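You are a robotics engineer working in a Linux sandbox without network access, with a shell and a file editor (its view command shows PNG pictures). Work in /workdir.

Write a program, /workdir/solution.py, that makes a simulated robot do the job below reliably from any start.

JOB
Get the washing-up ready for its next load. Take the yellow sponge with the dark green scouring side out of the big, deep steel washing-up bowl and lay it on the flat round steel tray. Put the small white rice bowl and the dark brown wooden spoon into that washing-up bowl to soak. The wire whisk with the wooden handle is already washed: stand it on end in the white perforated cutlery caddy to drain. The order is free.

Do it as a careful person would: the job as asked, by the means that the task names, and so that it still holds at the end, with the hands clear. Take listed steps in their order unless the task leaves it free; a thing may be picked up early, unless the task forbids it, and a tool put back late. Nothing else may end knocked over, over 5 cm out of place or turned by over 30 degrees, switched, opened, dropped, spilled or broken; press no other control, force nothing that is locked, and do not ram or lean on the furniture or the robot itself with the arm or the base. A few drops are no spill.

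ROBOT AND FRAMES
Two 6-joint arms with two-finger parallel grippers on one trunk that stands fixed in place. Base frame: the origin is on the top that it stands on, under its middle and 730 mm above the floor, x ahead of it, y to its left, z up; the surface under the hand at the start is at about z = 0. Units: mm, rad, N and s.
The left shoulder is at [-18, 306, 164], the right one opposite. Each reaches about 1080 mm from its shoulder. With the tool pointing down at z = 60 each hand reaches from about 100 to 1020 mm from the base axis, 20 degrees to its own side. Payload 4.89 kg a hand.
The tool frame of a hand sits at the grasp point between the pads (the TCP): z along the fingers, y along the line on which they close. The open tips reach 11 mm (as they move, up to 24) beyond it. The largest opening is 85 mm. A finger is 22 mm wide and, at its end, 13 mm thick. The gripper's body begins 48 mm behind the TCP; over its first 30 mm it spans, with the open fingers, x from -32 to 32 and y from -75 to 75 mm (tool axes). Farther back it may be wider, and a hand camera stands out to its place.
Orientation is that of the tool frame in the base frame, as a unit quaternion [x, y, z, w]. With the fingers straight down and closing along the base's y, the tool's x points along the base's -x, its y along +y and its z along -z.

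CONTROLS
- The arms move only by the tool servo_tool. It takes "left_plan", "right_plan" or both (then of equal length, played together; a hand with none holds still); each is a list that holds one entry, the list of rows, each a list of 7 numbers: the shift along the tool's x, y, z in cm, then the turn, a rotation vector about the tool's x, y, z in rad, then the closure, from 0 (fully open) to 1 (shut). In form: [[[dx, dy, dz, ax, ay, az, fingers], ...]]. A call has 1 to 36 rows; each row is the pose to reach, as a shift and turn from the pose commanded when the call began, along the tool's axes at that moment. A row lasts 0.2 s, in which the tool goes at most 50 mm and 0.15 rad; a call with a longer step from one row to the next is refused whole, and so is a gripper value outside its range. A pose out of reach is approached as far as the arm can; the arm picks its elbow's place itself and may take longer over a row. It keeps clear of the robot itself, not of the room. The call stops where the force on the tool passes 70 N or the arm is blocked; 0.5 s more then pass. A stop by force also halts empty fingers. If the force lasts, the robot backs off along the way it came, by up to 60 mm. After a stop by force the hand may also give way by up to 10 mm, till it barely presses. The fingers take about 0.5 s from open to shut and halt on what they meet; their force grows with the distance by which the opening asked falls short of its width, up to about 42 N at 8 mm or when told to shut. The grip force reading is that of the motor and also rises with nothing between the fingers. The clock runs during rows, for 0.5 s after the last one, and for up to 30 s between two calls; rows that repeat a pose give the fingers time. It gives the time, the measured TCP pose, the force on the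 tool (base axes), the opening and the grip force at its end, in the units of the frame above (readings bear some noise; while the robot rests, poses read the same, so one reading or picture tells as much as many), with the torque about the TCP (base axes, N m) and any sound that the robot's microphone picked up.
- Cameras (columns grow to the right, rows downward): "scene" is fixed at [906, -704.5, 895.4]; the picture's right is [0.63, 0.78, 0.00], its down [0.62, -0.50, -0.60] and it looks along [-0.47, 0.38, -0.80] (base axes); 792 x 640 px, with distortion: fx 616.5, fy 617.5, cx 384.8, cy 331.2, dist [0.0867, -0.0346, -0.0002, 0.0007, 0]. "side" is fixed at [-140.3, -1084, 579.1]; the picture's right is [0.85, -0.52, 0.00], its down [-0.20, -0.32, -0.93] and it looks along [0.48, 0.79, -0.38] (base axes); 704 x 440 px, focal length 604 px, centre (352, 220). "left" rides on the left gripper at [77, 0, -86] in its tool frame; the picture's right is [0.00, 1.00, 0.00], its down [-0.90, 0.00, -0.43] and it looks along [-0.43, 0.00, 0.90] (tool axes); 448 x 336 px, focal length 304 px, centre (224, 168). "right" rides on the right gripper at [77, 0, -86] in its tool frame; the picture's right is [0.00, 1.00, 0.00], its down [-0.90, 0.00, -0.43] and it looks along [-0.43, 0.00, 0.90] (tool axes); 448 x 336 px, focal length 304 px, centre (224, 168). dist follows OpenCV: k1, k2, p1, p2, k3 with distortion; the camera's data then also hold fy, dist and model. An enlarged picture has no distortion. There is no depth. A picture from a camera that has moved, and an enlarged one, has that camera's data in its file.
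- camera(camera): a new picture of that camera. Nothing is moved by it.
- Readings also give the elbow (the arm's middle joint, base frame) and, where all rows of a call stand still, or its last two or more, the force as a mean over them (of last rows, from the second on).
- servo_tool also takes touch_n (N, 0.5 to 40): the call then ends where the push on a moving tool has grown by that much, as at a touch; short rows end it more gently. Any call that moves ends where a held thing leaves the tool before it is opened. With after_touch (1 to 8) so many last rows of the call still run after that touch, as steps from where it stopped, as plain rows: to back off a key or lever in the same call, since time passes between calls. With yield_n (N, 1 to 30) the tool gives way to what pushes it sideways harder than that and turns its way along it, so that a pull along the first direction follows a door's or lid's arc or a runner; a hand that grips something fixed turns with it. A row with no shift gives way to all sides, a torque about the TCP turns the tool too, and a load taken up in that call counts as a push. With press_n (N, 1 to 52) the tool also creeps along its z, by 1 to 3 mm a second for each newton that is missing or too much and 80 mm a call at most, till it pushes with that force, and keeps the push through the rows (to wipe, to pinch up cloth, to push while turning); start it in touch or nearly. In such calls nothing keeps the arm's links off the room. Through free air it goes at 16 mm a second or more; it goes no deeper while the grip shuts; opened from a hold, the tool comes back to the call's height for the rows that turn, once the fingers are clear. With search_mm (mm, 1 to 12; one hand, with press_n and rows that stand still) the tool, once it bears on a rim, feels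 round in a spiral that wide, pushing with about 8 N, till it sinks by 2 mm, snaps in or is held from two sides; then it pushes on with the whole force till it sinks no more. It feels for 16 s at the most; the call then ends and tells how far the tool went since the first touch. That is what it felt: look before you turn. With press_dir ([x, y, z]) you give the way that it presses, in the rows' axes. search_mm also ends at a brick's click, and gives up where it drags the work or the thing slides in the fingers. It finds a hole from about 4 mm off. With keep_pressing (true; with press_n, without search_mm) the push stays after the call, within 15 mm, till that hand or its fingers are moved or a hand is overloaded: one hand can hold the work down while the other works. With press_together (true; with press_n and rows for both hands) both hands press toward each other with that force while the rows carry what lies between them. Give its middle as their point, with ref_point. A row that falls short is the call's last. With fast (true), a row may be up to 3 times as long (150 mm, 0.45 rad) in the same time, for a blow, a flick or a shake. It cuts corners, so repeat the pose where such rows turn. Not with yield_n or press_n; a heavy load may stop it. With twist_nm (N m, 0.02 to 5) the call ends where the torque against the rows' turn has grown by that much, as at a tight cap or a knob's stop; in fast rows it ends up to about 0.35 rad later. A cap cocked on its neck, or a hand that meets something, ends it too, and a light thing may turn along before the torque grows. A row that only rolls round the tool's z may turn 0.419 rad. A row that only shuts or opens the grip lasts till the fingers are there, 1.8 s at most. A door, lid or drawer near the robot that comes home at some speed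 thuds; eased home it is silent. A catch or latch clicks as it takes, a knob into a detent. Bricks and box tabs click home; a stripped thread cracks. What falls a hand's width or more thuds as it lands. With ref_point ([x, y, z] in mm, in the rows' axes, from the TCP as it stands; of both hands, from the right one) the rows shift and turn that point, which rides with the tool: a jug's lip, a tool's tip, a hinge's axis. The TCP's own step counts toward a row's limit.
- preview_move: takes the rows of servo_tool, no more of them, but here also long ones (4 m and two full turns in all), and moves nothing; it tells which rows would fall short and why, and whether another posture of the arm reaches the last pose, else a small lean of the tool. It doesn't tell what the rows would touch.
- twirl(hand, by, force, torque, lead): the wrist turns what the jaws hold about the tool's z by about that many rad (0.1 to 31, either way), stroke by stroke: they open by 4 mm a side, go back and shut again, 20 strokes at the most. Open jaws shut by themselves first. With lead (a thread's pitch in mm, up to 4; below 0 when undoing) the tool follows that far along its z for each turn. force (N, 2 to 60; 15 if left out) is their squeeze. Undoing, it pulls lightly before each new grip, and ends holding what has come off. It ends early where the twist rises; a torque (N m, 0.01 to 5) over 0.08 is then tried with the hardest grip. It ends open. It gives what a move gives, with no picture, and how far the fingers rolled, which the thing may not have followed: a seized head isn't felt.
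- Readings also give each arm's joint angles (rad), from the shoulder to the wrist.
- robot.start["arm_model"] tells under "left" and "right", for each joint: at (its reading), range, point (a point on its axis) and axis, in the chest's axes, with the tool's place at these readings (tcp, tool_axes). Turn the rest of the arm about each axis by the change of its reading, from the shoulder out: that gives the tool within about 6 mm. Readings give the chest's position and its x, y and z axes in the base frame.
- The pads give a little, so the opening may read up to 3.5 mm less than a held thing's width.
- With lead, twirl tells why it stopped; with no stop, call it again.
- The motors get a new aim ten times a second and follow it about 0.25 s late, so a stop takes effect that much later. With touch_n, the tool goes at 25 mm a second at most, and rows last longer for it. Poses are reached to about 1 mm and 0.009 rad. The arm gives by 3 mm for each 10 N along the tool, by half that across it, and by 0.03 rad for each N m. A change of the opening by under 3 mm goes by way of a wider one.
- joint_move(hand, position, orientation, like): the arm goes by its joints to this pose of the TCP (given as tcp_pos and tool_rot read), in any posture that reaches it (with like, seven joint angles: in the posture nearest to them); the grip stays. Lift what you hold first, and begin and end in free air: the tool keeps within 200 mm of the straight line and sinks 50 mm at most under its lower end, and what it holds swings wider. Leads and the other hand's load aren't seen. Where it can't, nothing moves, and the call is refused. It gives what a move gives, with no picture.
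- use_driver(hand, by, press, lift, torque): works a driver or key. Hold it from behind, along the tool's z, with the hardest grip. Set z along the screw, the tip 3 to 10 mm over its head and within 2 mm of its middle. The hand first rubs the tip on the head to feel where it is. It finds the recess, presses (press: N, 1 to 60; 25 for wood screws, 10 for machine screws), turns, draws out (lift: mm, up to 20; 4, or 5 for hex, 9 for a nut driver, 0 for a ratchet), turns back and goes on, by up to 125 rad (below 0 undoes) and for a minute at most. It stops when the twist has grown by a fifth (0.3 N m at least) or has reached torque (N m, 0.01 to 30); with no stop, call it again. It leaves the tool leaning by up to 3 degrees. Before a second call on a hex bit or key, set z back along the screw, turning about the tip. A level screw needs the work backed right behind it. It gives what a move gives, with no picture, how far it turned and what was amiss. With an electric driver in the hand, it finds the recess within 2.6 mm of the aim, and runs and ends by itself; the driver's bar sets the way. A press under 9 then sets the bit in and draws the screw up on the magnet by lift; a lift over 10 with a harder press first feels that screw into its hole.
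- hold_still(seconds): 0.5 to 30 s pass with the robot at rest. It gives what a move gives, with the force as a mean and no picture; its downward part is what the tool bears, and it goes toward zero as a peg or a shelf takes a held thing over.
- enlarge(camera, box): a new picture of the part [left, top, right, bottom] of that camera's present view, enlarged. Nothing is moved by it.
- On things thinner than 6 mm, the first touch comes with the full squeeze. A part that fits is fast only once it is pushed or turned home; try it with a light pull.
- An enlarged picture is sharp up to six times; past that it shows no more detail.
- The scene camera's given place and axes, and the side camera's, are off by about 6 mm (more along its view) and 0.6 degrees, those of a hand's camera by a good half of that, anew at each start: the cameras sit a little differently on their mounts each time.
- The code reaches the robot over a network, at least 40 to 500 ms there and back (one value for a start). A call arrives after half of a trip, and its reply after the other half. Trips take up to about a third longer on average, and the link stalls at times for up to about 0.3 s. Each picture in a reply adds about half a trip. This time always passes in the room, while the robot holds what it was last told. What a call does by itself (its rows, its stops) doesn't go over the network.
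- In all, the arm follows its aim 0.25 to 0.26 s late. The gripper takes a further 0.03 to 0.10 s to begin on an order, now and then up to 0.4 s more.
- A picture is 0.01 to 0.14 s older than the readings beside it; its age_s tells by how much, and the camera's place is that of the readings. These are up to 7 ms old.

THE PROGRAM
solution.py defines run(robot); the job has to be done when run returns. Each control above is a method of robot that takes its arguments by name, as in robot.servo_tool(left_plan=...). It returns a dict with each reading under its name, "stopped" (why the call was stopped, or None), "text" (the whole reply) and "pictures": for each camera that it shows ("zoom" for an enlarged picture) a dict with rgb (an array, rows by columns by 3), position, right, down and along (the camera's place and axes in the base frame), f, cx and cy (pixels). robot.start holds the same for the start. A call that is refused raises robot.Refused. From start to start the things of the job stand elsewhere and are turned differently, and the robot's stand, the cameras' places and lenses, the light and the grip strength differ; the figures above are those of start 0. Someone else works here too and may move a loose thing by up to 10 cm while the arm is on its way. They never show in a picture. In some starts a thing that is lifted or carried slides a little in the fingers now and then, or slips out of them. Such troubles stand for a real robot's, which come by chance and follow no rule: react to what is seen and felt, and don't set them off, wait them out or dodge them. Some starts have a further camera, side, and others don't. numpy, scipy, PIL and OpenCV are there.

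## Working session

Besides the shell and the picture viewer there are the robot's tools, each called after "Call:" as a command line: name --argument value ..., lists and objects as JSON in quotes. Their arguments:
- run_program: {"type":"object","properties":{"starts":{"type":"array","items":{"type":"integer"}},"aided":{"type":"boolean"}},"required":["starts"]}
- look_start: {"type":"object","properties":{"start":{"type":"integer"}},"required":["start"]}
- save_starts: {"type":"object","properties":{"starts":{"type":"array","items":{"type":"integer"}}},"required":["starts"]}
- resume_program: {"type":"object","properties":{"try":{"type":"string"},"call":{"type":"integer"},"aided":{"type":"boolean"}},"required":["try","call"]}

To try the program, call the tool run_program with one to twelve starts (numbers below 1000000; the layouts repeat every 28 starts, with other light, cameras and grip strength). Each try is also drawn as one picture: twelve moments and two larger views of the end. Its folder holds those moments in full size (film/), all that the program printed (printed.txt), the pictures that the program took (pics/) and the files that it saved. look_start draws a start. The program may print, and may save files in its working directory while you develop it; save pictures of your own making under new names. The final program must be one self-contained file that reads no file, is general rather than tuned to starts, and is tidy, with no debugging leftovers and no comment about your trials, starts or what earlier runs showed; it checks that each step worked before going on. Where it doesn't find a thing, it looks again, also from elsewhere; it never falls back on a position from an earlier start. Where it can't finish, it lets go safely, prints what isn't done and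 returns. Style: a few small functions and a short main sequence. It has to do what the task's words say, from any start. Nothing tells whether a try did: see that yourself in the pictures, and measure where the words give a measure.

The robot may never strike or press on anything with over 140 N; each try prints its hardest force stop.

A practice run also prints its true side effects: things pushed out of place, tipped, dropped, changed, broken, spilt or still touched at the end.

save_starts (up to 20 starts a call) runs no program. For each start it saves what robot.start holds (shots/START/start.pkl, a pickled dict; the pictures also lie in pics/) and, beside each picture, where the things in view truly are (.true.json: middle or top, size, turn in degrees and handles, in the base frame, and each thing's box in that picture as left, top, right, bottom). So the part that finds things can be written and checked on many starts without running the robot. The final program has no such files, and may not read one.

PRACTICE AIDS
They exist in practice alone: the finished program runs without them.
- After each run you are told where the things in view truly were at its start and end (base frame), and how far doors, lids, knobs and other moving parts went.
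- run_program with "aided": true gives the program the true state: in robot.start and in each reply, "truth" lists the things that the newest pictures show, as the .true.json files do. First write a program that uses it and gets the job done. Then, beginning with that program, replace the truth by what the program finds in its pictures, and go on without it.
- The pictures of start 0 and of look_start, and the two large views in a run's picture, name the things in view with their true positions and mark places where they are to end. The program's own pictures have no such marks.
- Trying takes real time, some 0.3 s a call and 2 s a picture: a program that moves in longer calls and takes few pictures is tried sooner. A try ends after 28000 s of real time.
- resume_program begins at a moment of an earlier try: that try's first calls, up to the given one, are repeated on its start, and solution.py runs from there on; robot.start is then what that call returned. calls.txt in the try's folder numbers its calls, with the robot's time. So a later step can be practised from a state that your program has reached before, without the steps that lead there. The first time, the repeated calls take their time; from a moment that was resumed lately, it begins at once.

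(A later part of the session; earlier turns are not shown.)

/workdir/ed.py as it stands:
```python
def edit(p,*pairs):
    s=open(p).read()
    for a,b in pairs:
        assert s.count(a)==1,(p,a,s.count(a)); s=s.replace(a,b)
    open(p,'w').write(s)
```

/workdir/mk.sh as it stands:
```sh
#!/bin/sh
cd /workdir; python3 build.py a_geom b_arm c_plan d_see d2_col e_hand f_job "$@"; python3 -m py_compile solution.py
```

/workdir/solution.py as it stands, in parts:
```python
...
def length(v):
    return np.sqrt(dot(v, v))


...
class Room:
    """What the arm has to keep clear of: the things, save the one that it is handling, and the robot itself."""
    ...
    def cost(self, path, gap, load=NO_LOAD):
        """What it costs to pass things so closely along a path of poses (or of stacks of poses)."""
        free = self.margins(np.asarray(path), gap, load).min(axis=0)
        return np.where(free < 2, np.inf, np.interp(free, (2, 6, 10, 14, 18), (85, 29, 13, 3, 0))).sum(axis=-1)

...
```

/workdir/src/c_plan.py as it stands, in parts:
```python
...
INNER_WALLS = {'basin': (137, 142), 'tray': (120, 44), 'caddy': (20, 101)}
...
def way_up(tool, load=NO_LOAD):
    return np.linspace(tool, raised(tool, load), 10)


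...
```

```bash
cd /workdir && cat src/c_plan.py src/e_hand.py
```

```text
# ---------------------------------------------------------------- how to take a thing and where to put it

FLOOR = 3.0
CARRY_HEIGHT = 170.0
HALF_THICKNESS = {'spoon': 3.0, 'whisk': 8.5}
# How far a vessel may be pushed aside, and how far off its middle and how high the shut hand meets its inner wall.
NUDGE = 29.0
INNER_WALLS = {'basin': (137, 142), 'tray': (120, 44), 'caddy': (20, 101)}

# The tool's pose in the axes of the held thing, the opening to come with, what speaks against it, the opening to
# close to, and how the closing fingers move the thing.
Grasp = namedtuple('Grasp', 'pose gap cost squeeze twist', defaults=(0, np.eye(4)))
# What speaks against it, the grasp, and the tool's pose at which to let go.
Plan = namedtuple('Plan', 'cost grasp end')
NO_PLAN = Plan(np.inf, None, None)


def cheapest(plans):
    return min(plans, key=lambda plan: plan.cost)


def tool_for(grasp, pose):
    """Where the tool has to be to close on a thing that lies at this pose."""
    return pose @ grasp.twist @ grasp.pose


def pinches(name, places, pitches, gap, skew=0):
    """Grasps across a lying spoon or whisk, with the fingertips just above what it lies on.
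    The places along it and the pitches of the hand each come with their cost."""
    for along, pitch, spin in product(places, pitches, (0, 180)):
        tool = shift(z=along) @ turn(Y, pitch) @ frame(np.zeros(3), Z, -X) @ turn(Z, spin) @ shift(z=6 - tip_reach(gap))
        tips = placed(tool, hand_balls(gap)[:12, :3])[:, 0].min() - 6.5
        cost = places[along] + pitches[pitch] + abs(skew) / 2
        yield Grasp(shift(x=1 - HALF_THICKNESS[name] - tips) @ tool, gap, cost,
                    twist=shift(z=along) @ turn(X, skew) @ shift(z=-along))


def grasps_of(name, pose):
    """The ways to take a thing. The whisk is best taken by its neck, so that it can be stood on its handle."""
    if name == 'spoon':
        return [*pinches(name, {115: 0, 95: 2, 135: 2, 75: 12, 55: 36, 35: 60},
                         {0: 0, -12: 6, 12: 6, -24: 16, 24: 16, -36: 32, 36: 32}, 28)]
    if name == 'whisk':
        return [*pinches(name, {96: 0}, {-45: 0, -38: 5, -52: 3}, 24),
                *pinches(name, {30: 150, 45: 155}, {35: 0, 45: 4, 25: 5, 15: 14, 0: 30}, 34)]
    if name == 'bowl':
        return [Grasp(turn(Z, angle) @ shift(61, 0, 47) @ turn(Y, lean) @ frame(np.zeros(3), Y, -Z) @ turn(Z, spin)
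                      @ shift(z=-12), 36, abs(lean - 10))
                for angle, lean, spin in product(range(0, 360, 15), (10, 2, 22), (0, 180))]
    top, gap, squeeze, rolls = frame((0, 0, 39), X, -Z), 60, 12, [0]
    if lies_flat(pose):
        top = frame(np.zeros(3), X, -Y * np.sign(pose[2, 1])) @ shift(z=-6)
        gap, squeeze, rolls = 85, 55, [0, -8, 8, -16, 16]
    return [Grasp(shift(x=along) @ top @ turn(Z, spin) @ turn(X, roll) @ turn(Y, pitch) @ shift(y=roll / 3), gap,
                  abs(along) / 2 + abs(pitch) + abs(roll), squeeze)
            for along, pitch, roll, spin in product((0, -12, 12, -24, 24), (0, -15, 15), rolls, (0, 180))]


def resting_places(name, things):
    """Places as (pose of the thing from which it is felt down, cost); the high ones are for a crowded basin."""
    vessel = shift(z=FLOOR) @ things[DESTINATION[name]]
    for yaw in range(0, 360, 15):
        there = vessel @ turn(Z, yaw)
        if name == 'spoon':
            spots = (28, 3, 0), (42, 3, 12), (14, 3, 30), (62, 80, 200)
            for (aside, height, cost), side, pitch in product(spots, (-1, 1), (0, -12, 12, -24)):
                yield (there @ shift(0, side * aside, height + 95 * abs(np.sin(np.radians(pitch)))) @ turn(Y, -pitch)
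                       @ frame((-100, 0, 0), Z, X), cost + abs(pitch))
        elif name == 'bowl':
            for (aside, height, cost), spin in product(((34, 0, 0), (24, 0, 10), (34, 16, 90)), range(0, 360, 20)):
                yield there @ shift(aside, 0, height) @ turn(Z, spin), cost
        elif name == 'whisk':
            yield from ((there @ end, 0) for end in (shift(x=-7), shift(z=178) @ turn(X, 180)))
        elif lies_flat(things[name]):
            yield there @ shift(z=14) @ turn(X, 90 * np.sign(things[name][2, 1])), 0
        else:
            yield there @ shift(y=-35) @ turn(X, -50) @ shift(y=-16, z=36), 0


def withdrawn(name, tool):
    """Where the open hand goes before it rises. It turns upright to let a leaning sponge slide off the finger."""
    if name == 'sponge' and abs(tool[2, 1]) > 0.5:
        side = np.sign(tool[2, 1])
        return tool @ shift(0, -12 * side, -8) @ turn(X, 30 * side)
    return tool @ shift(z=-45) if name == 'whisk' else tool


def raised(tool, load=NO_LOAD):
    """The pose above this one (or above each of many) at which the hand and its load pass over everything."""
    high = tool.copy()
    high[..., 2, 3] += np.maximum(CARRY_HEIGHT - lowest(tool, load), 20)
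    return high


def way_up(tool, load=NO_LOAD):
    return np.linspace(tool, raised(tool, load), 10)


def load_of(name, grasp):
    balls = balls_of(name)
    return np.column_stack([placed(np.linalg.inv(grasp.pose), balls[:, :3]), balls[:, 3]])


def repeats(tools, tried):
    """The cost of doing again what has failed before."""
    return sum(30 * (length(((tools - tool) @ shift(z=-100))[..., :3, 3]) < 16) for tool in tried)


def lift_cost(room, name, pose, grasp):
    """The cost of lifting a thing that lies partly under another's rim or would come close to the arm."""
    balls, load = balls_of(name), load_of(name, grasp)
    rising = placed(pose, balls[:, :3]) + np.arange(15, 150, 4)[:, None, None] * Z
    snags = np.any(room.clearance(rising) < balls[:, 3] - 1)
    return 90 * snags + room.cost([raised(pose @ grasp.pose, load)], grasp.gap, load)


def clear_grasps(room, pose, grasps, tried):
    """The grasps for which there is room, with all their costs, the cheapest first."""
    tools = [tool_for(grasp, pose) for grasp in grasps]
    costs = [grasp.cost + room.cost(way_up(tool), grasp.gap) + repeats(tool, tried)
             for grasp, tool in zip(grasps, tools)]
    return [grasps[k]._replace(cost=costs[k]) for k in np.argsort(costs) if costs[k] < np.inf]


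def best_place(name, things, grasp, tried):
    """The cheapest way to put the thing down from this grasp, as (cost with that of the grasp, tool pose)."""
    poses, costs = map(np.array, zip(*resting_places(name, things)))
    room, tools, load, start = Room(things, name), poses @ grasp.pose, load_of(name, grasp), things[name] @ grasp.pose
    costs = costs + 3 * np.nan_to_num(np.abs(joints_of(tools) - joints_of(start))[:, 3:].sum(axis=1))
    costs += 0.04 * length((tools @ shift(z=-HAND))[:, :2, 3] - room.middle) + repeats(tools, tried)
    few = np.argsort(costs + room.cost([tools], grasp.gap, load))[:16]
    leaving = way_up(np.array([withdrawn(name, tool) for tool in tools[few]]))
    costs = costs[few] + room.cost(way_up(tools[few], load), grasp.gap, load) + room.cost(leaving, grasp.gap) / 2
    return grasp.cost + costs.min(), tools[few[np.argmin(costs)]]


def plan_carry(name, things, tried):
    """The cheapest way to take the thing to where it belongs."""
    room, plans = Room(things, name), [NO_PLAN]
    for rank, grasp in enumerate(clear_grasps(room, things[name], grasps_of(name, things[name]), tried)[:30]):
        if rank >= 6 and cheapest(plans) is not NO_PLAN:
            break
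        cost, place = best_place(name, things, grasp, tried)
        plans.append(Plan(cost + lift_cost(room, name, things[name], grasp), grasp, place))
    return cheapest(plans)


def awkwardness(room, name, pose, tried, limit=np.inf):
    """The cost of the best way to take a thing at this pose, of those that have less than limit against them."""
    grasps = clear_grasps(room, pose, [grasp for grasp in grasps_of(name, pose) if grasp.cost < limit], tried)
    return min((grasp.cost + lift_cost(room, name, pose, grasp) for grasp in grasps[:3]), default=np.inf)


def drag_grasps(name):
    """Grasps for a drag, anywhere along the thing, for which the fingers may also come down askew."""
    radius, z = np.transpose(PROFILES[name])
    pitches = {pitch: abs(pitch) / 2 for pitch in range(-54, 55, 18)}
    for along, skew in product(range(10, z[-1] - 5, 18), (0, -20, 20, -38, 38, -52, 52)):
        width, slant = 2 * np.interp([along - 12, along, along + 12], z, radius).max(), np.radians(abs(skew))
        gap = round(width / np.cos(slant) + 22 * np.tan(slant) + 12)
        yield from pinches(name, {along: abs(along - 70) / 5 + 60 * (along > 0.68 * z[-1])}, pitches, gap, skew)


def drag_goals(room, name, pose):
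    """Poses to which a thing could be slid and turned, each with the cost of that and of taking it there.
    Where it cannot be taken yet, the more open place is the better."""
    points = balls_of(name)[:, :3]
    middle = placed(pose, points).mean(axis=0)
    moves = np.vstack([0 * X, circle(55, 12), circle(110, 12), circle(190, 2)]) @ pose[:3, 2::-1].T
    for move, angle in list(product(moves, (0, -40, 40, -80, 80)))[1:]:
        goal = shift(*middle + move) @ turn(Z, angle) @ shift(*-middle) @ pose
        outside = room.clutter_height(placed(goal, points) + 0.5 * move).max()
        crowding = 400 - 3 * room.clearance(placed(goal, points) + 50 * Z).mean()
        effort = length(move) / 6 + abs(angle) / 4 + 3 * outside
        yield effort + min(awkwardness(room, name, goal, [], 20), crowding), goal


def can_close(room, name, pose, grasp):
    """Whether the thing would swing in line with the closing fingers. It needs room for that, and it jams between
    fingers that are far askew, or under the raised corner of one that is both askew and pitched."""
    skew, corner_height = abs(grasp.twist[2, 1]), 22 * abs(grasp.pose[2, 2])
    has_room = room.clearance(placed(pose @ grasp.twist, balls_of(name)[:, :3])).min() > 5
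    return skew == 0 or (skew < 0.7 and corner_height <= HALF_THICKNESS[name] and has_room)


def rakes(name, pose, grasp):
    """Ways to push the thing aside with the finger that comes down beside it for this grasp, without closing."""
    rake = Grasp(grasp.twist @ grasp.pose, grasp.gap, grasp.cost + 110, grasp.gap)
    up, across, along = placed(rake.pose, hand_balls(rake.gap)[:12, :3]).T
    beside = (up < up.min() + 4) & (along > 0) & (along < PROFILES[name][-1][1])
    sides = np.unique(np.sign(across[beside]))
    return [Plan(rake.cost, rake, pose @ shift(y=-55 * side) @ rake.pose) for side in sides]


def plan_drag(name, things, tried):
    """The cheapest way to slide a spoon or whisk that is awkward to take to where it is easy, gripped or raked."""
    room, pose, best = Room(things, name), things[name], NO_PLAN
    grasps = clear_grasps(room, pose, [*drag_grasps(name)], tried)
    grips = [grasp for grasp in grasps if can_close(room, name, pose, grasp)]
    plans = [Plan(grasp.cost + rest, grasp, goal @ grasp.pose)
             for (rest, goal), grasp in product(drag_goals(room, name, pose), grips[:20])]
    plans += [plan for grasp in grasps for plan in rakes(name, pose, grasp)]
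    for cost, grasp, end in sorted(plans, key=lambda plan: plan.cost):
        if cost < best.cost:
            start = tool_for(grasp, pose)
            cost += room.cost([start, *straight(start, end, 12)], grasp.gap, load_of(name, grasp), sliding=True)
            best = cheapest([best, Plan(cost + room.cost(way_up(end), grasp.gap), grasp, end)])
    return best


def nudges(vessel, pose):
    """Ways to push a vessel along from within, as its new pose and the shut hand's way in, out and back."""
    radius, height = INNER_WALLS[vessel]
    for heading, spin in product(range(0, 360, 30), (0, 180)):
        there, tool = pose @ turn(Z, heading), frame((radius, 0, height), X, -Z) @ turn(Z, spin)
        yield shift(*NUDGE * there[:3, 0]) @ pose, [there @ shift(x=out) @ tool for out in (-14, NUDGE, NUDGE - 14)]


def plan_nudge(name, things, vessels):
    """The vessel that is most in the way of a thing, and the hand's way to push it aside."""
    column = placed(things[name], balls_of(name)[:, :3]) + np.arange(10, 140, 30)[:, None, None] * Z
    room, options = Room(things, name), []
    for vessel in vessels:
        others = Room({other: pose for other, pose in things.items() if other not in DESTINATION}, vessel)
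        wall = np.vstack([circle(radius + max(CORES.get(vessel, [0])), 90, z) for radius, z in PROFILES[vessel]])
        for pose, way in nudges(vessel, things[vessel]):
            after, outline = Room({**things, vessel: pose}, name), placed(pose, wall)
            gain = (after.clearance(column) - room.clearance(column)).mean()
            if gain > 2 and others.clearance(outline).min() > 5 and length((outline - SHOULDER)[:, :2]).min() > 130:
                options.append((gain - (room.cost(way_up(way[0]), 0) + after.cost(way_up(way[2]), 0)) / 80, vessel, way))
    merit, vessel, way = max(options, key=lambda option: option[0], default=(0, None, None))
    if merit <= 0:
        raise Stuck(f'there is no room to move the {name}')
    return vessel, way


# ---------------------------------------------------------------- moving the hand

class Hand:
    """One arm, with its latest readings."""

    def __init__(self, robot, side):
        self.robot, self.side, self.state, self.opening = robot, side, robot.start, 85

    def read(self, name):
        return self.state[f'{self.side}_{name}']

    @property
    def pose(self):
        pose = shift(*self.read('tcp_pos'))
        pose[:3, :3] = Rotation.from_quat(self.read('tool_rot')).as_matrix()
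        return pose

    def holds_something(self):
        return self.read('finger_gap') > 1.2 and self.read('gripper_force') > 3

    def play(self, steps, **stops):
        """One call: poses in the tool's own axes. Returns why it stopped early, or None."""
        steps = np.asarray(steps)
        rows = np.column_stack([steps[:, :3, 3] / 10, Rotation.from_matrix(steps[:, :3, :3]).as_rotvec(),
                                np.full(len(steps), 1 - self.opening / 85)])
        try:
            self.state = self.robot.servo_tool(**{f'{self.side}_plan': [rows.tolist()]}, **stops)
        except self.robot.Refused as refusal:
            raise Retry(f'a move was refused: {refusal}') from refusal
        return self.state['stopped']

    def follow(self, poses):
        """Go through the poses in free air."""
        for part in np.array_split(poses, len(poses) // 34 + 1):
            stopped = self.play(np.linalg.inv(self.pose) @ np.concatenate([part, part[-1:]]))
            if stopped or length(self.pose[:3, 3] - part[-1, :3, 3]) > 12:
                raise Retry(stopped or 'the arm did not arrive')

    def go(self, goal, step=20.0):
        self.follow(straight(self.pose, goal, step))

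    def feel(self, goal, force=4, step=5.0):
        """Go gently toward the goal. Returns what stopped the hand on the way, or None."""
        poses = straight(self.pose, goal, step)
        for part in np.array_split(poses, len(poses) // 36 + 1):
            if stopped := self.play(np.linalg.inv(self.pose) @ part, touch_n=force):
                return stopped
        return None

    def set_opening(self, opening):
        self.opening = opening
        self.play([np.eye(4)] * 3)
```

```bash
cd /workdir && cat src/d_see.py src/d2_col.py
```

```text
# ---------------------------------------------------------------- what the hand's camera shows

CAMERA = frame((77, 0, -86), Y, np.array([-0.43, 0, 0.902]))
MOUNT_ERRORS = np.array(list(product(range(-13, 14), repeat=3)))
CELL = 2.0
AREA = np.dstack(np.meshgrid(CELL * np.arange(576) - 200, CELL * np.arange(640) - 860))


class View:
    """A picture from the hand, with its colours taken relative to the table's and the robot itself left out."""

    def __init__(self, picture, mount_error, gap):
        given = frame(np.array(picture['position']), np.array(picture['right']), np.array(picture['along']))
        self.tool, self.axes, self.focal = given @ np.linalg.inv(CAMERA), given[:3, :3].T, picture['f']
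        self.eye = given[:3, 3] + self.tool[:3, :3] @ mount_error
        self.middle = np.array([picture['cx'], picture['cy']]) - 0.5
        rgb = picture['rgb'].astype(np.float32)
        pixels = (np.dstack(np.indices(rgb.shape[:2])[::-1]) - self.middle) / self.focal
        self.rays = unit(np.dstack([pixels, np.ones(rgb.shape[:2])]) @ self.axes)
        self.open = np.ones(rgb.shape[:2], bool)
        for *centre, radius in robot_balls(self.tool, gap) - (*self.eye, 0):
            if length(centre) > radius + 20:
                self.open &= self.rays @ centre < np.sqrt(dot(centre, centre) - radius ** 2)
        self.inner = cv2.erode(self.open.astype(np.uint8), np.ones((5, 5)), borderValue=0) > 0
        grey = self.open & (np.ptp(rgb, axis=2) < 0.2 * rgb[..., 1])
        self.rgb = rgb / (np.median(rgb[grey], axis=0) if grey.any() else np.float32(150))
        self.light = np.log(self.rgb.mean(axis=2) + 0.2)

    def project(self, points):
        """Pixels, and how many pixels a millimetre spans there."""
        local = (points - self.eye) @ self.axes.T
        scale = self.focal / np.maximum(local[..., 2], 1)
        return self.middle + local[..., :2] * scale[..., None], scale

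    def outside(self, pixels, centres, radii):
        """How far, in mm, each pixel lies outside the outline of some balls."""
        spots, scale = self.project(centres)
        return ((length(pixels[:, None] - spots) + 0.5) / scale - radii).min(axis=1)

    def on_level(self, rays, height):
        return self.eye + rays * (height - self.eye[2]) / np.minimum(rays[..., 2:], -0.05)

    def from_above(self, image, height):
        """An image of this view as a map of the area at this height."""
        lens = np.array([[self.focal, 0, self.middle[0]], [0, self.focal, self.middle[1]], Z])
        grid = np.column_stack([CELL * X, CELL * Y, np.r_[AREA[0, 0], height] - self.eye])
        return cv2.warpPerspective(image.astype(np.float32), lens @ self.axes @ grid, AREA.shape[1::-1],
                                   flags=cv2.INTER_LINEAR | cv2.WARP_INVERSE_MAP)

    def sample(self, image, points):
        pixels = self.project(points)[0].astype(np.float32).reshape(-1, points.shape[-2], 2)
        return cv2.remap(np.asarray(image, np.float32), pixels, None, cv2.INTER_LINEAR).reshape(points.shape[:-1])

    def share_shown(self, pose, points):
        return self.sample(self.inner, placed(pose, points)).mean()


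def robot_balls(tool, gap):
    """Balls (base frame) that cover what the camera can see of the robot."""
    fingers = [(x, s * (gap / 2 + 5 + 0.3 * back), tip_reach(gap) - 4 - back, 9 + 0.2 * back)
               for s, x, back in product((-1, 1), (-7, 0, 7), range(0, 60, 6))]
    hand = np.vstack([fingers, hand_balls(gap)[12:29] + (0, 0, 0, 6)])
    side, elbow = (part[0] for part in skeleton(joints_of(tool[None]))[:2])
    body = [(*point, radius) for a, b, radius in MAST + own_links(side, elbow) if np.isfinite(b).all()
            for point in np.linspace(a, b, int(2 * length(b - a) / radius) + 2)]
    return np.vstack([np.column_stack([placed(tool, hand[:, :3]), hand[:, 3]]), body])


def mount_scores(picture):
    """How well each offset of the camera from its given place fits the edges of the fully open pads."""
    view = View(picture, np.zeros(3), 85)
    edges = [((9, 42.5, 11), (-9, 42.5, 11), -Y), ((-11, 42.5, 8), (-11, 42.5, -22), -Y),
             ((11, 44, 11), (11, 48, 11), Z), ((11, 44, 8), (11, 44, -22), Y)]
    sides = [np.vstack([(np.linspace(a, b, 8) + step * across) * (1, finger, 1)
                        for (a, b, across), finger in product(edges, (-1, 1))]) for step in (0.7, -0.7)]
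    image = np.log(cv2.GaussianBlur(view.rgb.mean(axis=2), (0, 0), 0.8) + 0.1)
    bright, dark = (view.sample(image, placed(view.tool, points - MOUNT_ERRORS[:, None])) for points in sides)
    return np.tanh(2 * (bright - dark)).sum(axis=1)


# ---------------------------------------------------------------- finding the vessels by their rims

# For each height, the radii of the edges there, below 0 where it gets darker outward; and the match that counts.
RIMS = {'basin': {137: (146, 154, -160, 164)}, 'tray': {40: (-132, 140, -147), 4: (-51, 56, -93)},
        'caddy': {106: (3, -11)}, 'bowl': {60: (63.5, -68)}, 'jug': {144: (59,), 3: (-38, 42)}}
MATCH_NEEDED = {'basin': 0.4, 'tray': 0.35, 'caddy': 0.5, 'bowl': 0.36, 'jug': 0.5}


def slopes(image):
    """The slope at each pixel as a complex number, with all clear edges counting the same."""
    slope = cv2.Sobel(image, cv2.CV_32F, 1, 0) + np.complex64(1j) * cv2.Sobel(image, cv2.CV_32F, 0, 1)
    return slope / np.hypot(np.abs(slope), np.float32(0.15))


@cache
def rim_spectrum(name, height, yaw):
    cells = np.fft.ifftshift(AREA - AREA[len(AREA) // 2, AREA.shape[1] // 2], axes=(0, 1))
    radius = radius_round(cells @ turn(Z, yaw)[:2, :2], CORES.get(name, 0)).astype(np.float32)
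    weight = sum(np.sign(edge) * np.exp(-((radius - abs(edge)) / 1.6) ** 2) for edge in RIMS[name][height])
    return fft2((slopes(radius) * weight / np.abs(weight).sum()).astype(np.complex64)).conj()


def find_vessel(view, name, known):
    """Its pose and how sure that is, from 1 up. A part of the rim will do where the vessel was known to stand."""
    yaws, spectra = range(0, 90, 6) if name in CORES else [0], 0
    for height in RIMS[name]:
        blur = max(0.3 * CELL * view.focal / max(view.eye[2] - height, 60), 0.4)
        level = view.from_above(cv2.GaussianBlur(view.light, (0, 0), blur), height)
        plain = view.from_above(view.open & (np.ptp(view.rgb, axis=2) < 0.3), height)
        edges = fft2(slopes(level) * (cv2.blur(plain, (3, 3)) > 0.99))
        spectra += edges * np.array([rim_spectrum(name, height, yaw) for yaw in yaws])
    matches = ifft2(spectra).real / len(RIMS[name])
    turned, row, column = np.unravel_index(matches.argmax(), matches.shape)
    pose, sureness = shift(*AREA[row, column]) @ turn(Z, yaws[turned]), matches.max() / MATCH_NEEDED[name]
    if known is not None and length((pose - known)[:3, 3]) < 12:
        sureness *= 2.5 if name == 'bowl' else 1.5
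    return pose, sureness


# ---------------------------------------------------------------- finding the other things by their colours

# How a thing can lie: its middle's height, its top's, its roll, and the least and most length and width it shows.
# A spoon that lies on top of something tells its height by its length, and may have rolled onto its edge.
ON_TOP = [(z, z, 0, (193, 207), (5, 50)) for z in (30, 45, 60, 75)]
WAYS_TO_LIE = {'sponge': [(41, 77, 0, (100, 150), (22, 90)), (17, 34, -90, (95, 150), (55, 100))],
               'spoon': [(3, 4, 0, (110, 260), (18, 50)), *ON_TOP], 'whisk': [(8.5, 9, 0, (64, 125), (11, 32))]}
MISFIT_ALLOWED = {'sponge': 0.9, 'spoon': 0.7, 'whisk': 0.7}
NEAR = {'sponge': 10, 'spoon': 35, 'whisk': 35}


@cache
def coloured_part(name):
    """Balls (x, y, z, radius) that outline the part of a thing that is told by its colour."""
    if name == 'sponge':
        grid = np.array(list(product(*(np.linspace(-1, 1, count) for count in (21, 4, 13)))))
        angle, radius, z = (grid[(np.abs(grid) == 1).sum(axis=1) > 1] * (0.428, 11, 33.5) + 132 * Y).T
        return np.column_stack([radius * np.sin(angle), radius * np.cos(angle) - 132, z, np.full(len(z), 3)])
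    z, radius = {'spoon': ((5, 130, 154, 165, 176, 190), (5.7, 3.5, 4, 12, 15.5, 11)),
                 'whisk': ((6, 20, 60, 81), (7.5, 8.5, 8.5, 6))}[name]
    return np.array([(0, 0, h, np.interp(h, z, radius)) for h in np.arange(z[0], z[-1] + 1, 3)])


def colour_masks(view, name):
    """Where the picture has the colour of a thing, from faintly (as under water) to clearly."""
    light = np.log(cv2.GaussianBlur(view.rgb, (0, 0), 0.6) + 0.1)
    red, yellow = light[..., 0] - light[..., 1], light[..., 1] - light[..., 2]
    if name == 'cup':
        tint, levels = yellow, [1.1]
    elif name == 'sponge':
        tint = np.maximum(-red, yellow / 2) * ((red < 0.1) & (yellow > 0.03) & (yellow < 1.1))
        levels = [0.1, 0.15, 0.22]
    else:
        tint = red * ((yellow > 0.53 * red) == (name == 'whisk'))
        levels = [0.02, 0.045] * (name == 'spoon') + [0.09, 0.16, 0.26]
    return [((tint > level) & view.open).astype(np.uint8) for level in levels]


class Patch:
    """The outline, or a part of it, of an area of a thing's colour in a view."""

    def __init__(self, view, mask, contour):
        self.view, self.mask, self.rays = view, mask, view.rays[contour[:, 1], contour[:, 0]]
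        outline = contour[view.inner[contour[:, 1], contour[:, 0]]]
        self.outline, self.whole = outline[::len(outline) // 90 + 1], len(outline) == len(contour)

    @cached_property
    def away(self):
        return cv2.distanceTransform(self.view.open & (1 - self.mask), cv2.DIST_L2, 3)

    def rectangle(self, height):
        """The pose, the length and the width of a level rectangle round it."""
        middle, sizes, degrees = cv2.minAreaRect(self.view.on_level(self.rays, height)[:, :2].astype(np.float32))
        return shift(*middle) @ turn(Z, degrees + 90 * np.argmax(sizes)), max(sizes), min(sizes)

    def misfits(self, centres, radii):
        """How far its outline is from that of some balls, and how far each ball lies from the colour."""
        scale = self.view.project(centres)[1]
        distances = self.view.outside(self.outline, centres, radii), self.view.sample(self.away, centres) / scale
        return np.concatenate(distances) / (1 + 1 / scale.mean())


def contours_in(mask):
    contours = cv2.findContours(mask, cv2.RETR_EXTERNAL, cv2.CHAIN_APPROX_NONE)[0]
    return [contour[:, 0] for contour in contours if cv2.contourArea(contour) > 120]


def patches_of(view, name):
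    patches = (Patch(view, mask, contour) for mask in colour_masks(view, name) for contour in contours_in(mask))
    return [patch for patch in patches if len(patch.outline) > 20]


def patches_near(view, name, pose):
    """For each strength of the colour, all the outlines that run close to a thing at this pose."""
    balls = coloured_part(name)
    for mask in colour_masks(view, name):
        points = np.vstack([np.zeros((0, 2), int), *contours_in(mask)])
        patch = Patch(view, mask, points[view.outside(points, placed(pose, balls[:, :3]), balls[:, 3]) < NEAR[name]])
        if len(patch.outline) > 30:
            yield patch


def centre_of(name, pose):
    return placed(pose, coloured_part(name)[:, :3]).mean(axis=0) if name in WAYS_TO_LIE else pose[:3, 3]


def fitted(name, pose, patch, leeway):
    """The pose near this one that fits the patch best, and how good the fit is, from 1 up.
    The leeway is for shifts (mm) and turns (degrees) along the base's axes."""
    balls, pivot = coloured_part(name), centre_of(name, pose)
    if name == 'spoon' and pivot[2] > 20 and patch.rectangle(pivot[2])[2] < 18:
        balls = np.column_stack([balls[:, :3], np.sqrt(balls[:, 3]) + 0.5])

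    def moved(change):
        step = change * leeway
        return shift(*pivot + step[:3]) @ turn(step[3:], 1) @ shift(*-pivot) @ pose

    def misfits(change):
        return np.r_[patch.misfits(placed(moved(change), balls[:, :3]), balls[:, 3]), change]

    best = least_squares(misfits, np.zeros(6), lambda change: approx_fprime(change, misfits, 0.3 / np.array(leeway)),
                         loss='soft_l1', max_nfev=15, ftol=0.01)
    return moved(best.x), MISFIT_ALLOWED[name] * len(patch.outline) / (2 * best.cost + 1)


def lying_poses(name, patch):
    """Ways in which the thing could lie on a level surface to give the patch."""
    for height, top, roll, lengths, widths in WAYS_TO_LIE[name]:
        level, long, wide = patch.rectangle(top)
        if lengths[0] < long < lengths[1] and widths[0] < wide < widths[1]:
            lying = turn(X, roll) if name == 'sponge' else frame(-coloured_part(name)[:, 2].mean() * X, Z, X)
            yield from (level @ turn(Z, flip) @ shift(z=height) @ lying for flip in (0, 180))


def wires_shown(view, whisk):
    """How much more of fine lines there is where the whisk's wires would be than beside them."""
    across, along = np.meshgrid(np.arange(-24, 25, 1.5), np.arange(90, 172, 2))
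    points = placed(whisk, np.dstack([0 * along, across, along]))
    lines = np.tanh(np.abs(np.diff(view.sample(view.light, points), 2)) / 0.08)
    inside = (np.abs(across) <= np.interp(along, (104, 135), (3, 10)))[:, 1:-1]
    return (lines[inside].mean() - lines[~inside].mean()) * (view.sample(view.inner, points).mean() > 0.8)


def surest(sightings):
    return max(sightings, key=lambda sighting: sighting[1], default=(None, 0))


def sightings_anywhere(view, name):
    """Where the whole thing shows, each with how sure that is."""
    for patch in patches_of(view, name):
        for guess in lying_poses(name, patch):
            pose, sureness = fitted(name, guess, patch, (30, 30, 0.05, 0.05, 0.05, 20))
            wires = wires_shown(view, pose) / 0.07 if name == 'whisk' else 1
            if min(sureness, wires) >= 1 and view.share_shown(pose, coloured_part(name)[:, :3]) > 0.9:
                yield pose, sureness * wires


def sightings_near(view, name, known):
    """The same where it was known to lie, for which a part of it and a looser fit will do."""
    for patch in patches_near(view, name, known):
        pose, sureness = fitted(name, known, patch, (2, 2, 0.05, 0.05, 0.05, 2))
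        if length(placed(pose - known, coloured_part(name)[:, :3])).max() < 15:
            yield pose, 2 * sureness


def handle_shows_in(view, caddy):
    """Whether the view looks down into the caddy and the whisk's handle shows in its opening."""
    rim = ((view.on_level(view.rays, 107) - caddy[:3, 3]) @ caddy[:3, :3])[..., :2]
    handle = colour_masks(view, 'whisk')[0] & (radius_round(rim, CORES['caddy']) < 11)
    return unit(view.eye - caddy[:3, 3])[2] > 0.96 and handle.sum() * (view.eye[2] / view.focal) ** 2 > 100


def find(view, name, things):
    """Where the view shows a thing, and how sure that is; less than 1 does not count."""
    if name in RIMS:
        return find_vessel(view, name, things.get(name))
    if name == 'cup':
        boxes = (patch.rectangle(70) for patch in patches_of(view, name) if patch.whole)
        return surest([(pose, 2 * wide / long) for pose, long, wide in boxes if 55 < wide < long < 170])
    if name == 'whisk' and 'caddy' in things and handle_shows_in(view, things['caddy']):
        return things['caddy'], np.inf
    pose, sureness = surest(sightings_anywhere(view, name))
    return surest(sightings_near(view, name, things[name])) if pose is None and name in things else (pose, sureness)
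```

```bash
cd /workdir && export OMP_NUM_THREADS=1 OPENBLAS_NUM_THREADS=1 && python3 - <<'EOF'
from ed import edit
edit('src/c_plan.py',
("""    room, options = Room(things, name), []
    for vessel in vessels:
        others =""", """    room, options = Room(things, name), []
    for vessel in vessels:
        if length((column.mean(axis=(0, 1)) - things[vessel][:3, 3])[:2]) < 0.7 * INNER_WALLS[vessel][0]:
            continue
        others ="""),
("""    \"\"\"The vessel that is most in the way of a thing, and the hand's way to push it aside.\"\"\"""",
 """    \"\"\"The vessel that is most in the way of a thing outside it, and the hand's way to push it aside.\"\"\""""),
("""                options.append((gain - (room.cost(way_up(way[0]), 0) + after.cost(way_up(way[2]), 0)) / 80, vessel, way))""",
 """                cost = room.cost(way_up(way[0]), 0) + after.cost(way_up(way[2]), 0)
                options.append((gain - cost / 80, vessel, way))"""))
EOF
./mk.sh && awk 'length>120{print FILENAME": "FNR": "length}' solution.py; wc -l solution.py; python3 -m pyflakes solution.py 2>/dev/null; grep -n "open(\|shim\|truth\|import os" solution.py; cp solution.py old/solution_v11.py; rm -rf old/src11; cp -r src old/src11; timeout 500 python3 plantest.py 0 1 2 2>&1 | tail -20
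```

```text
1168 solution.py
0 spo c15 g0 t0 f24|f26 r14 0s ; spo c71 g18 t24 f37|f17 r11 1s ; bow c52 g0 t10 f50|f12 r33 2s ; whi c67 g29 t45 f8|f8 r25 0s
1 spo c14 g0 t0 f24|f27 r19 0s ; spo c50 g8 t12 f39|f25 r17 1s ; bow c50 g0 t10 f50|f12 r15 2s ; whi c92 g31 t38 f7|f5 r32 0s
2 spo c16 g0 t0 f24|f27 r18 0s ; spo c45 g2 t0 f34|f24 r14 1s ; bow c48 g0 t10 f47|f12 r18 2s ; whi c43 g0 t45 f24|f6 r31 0s
```

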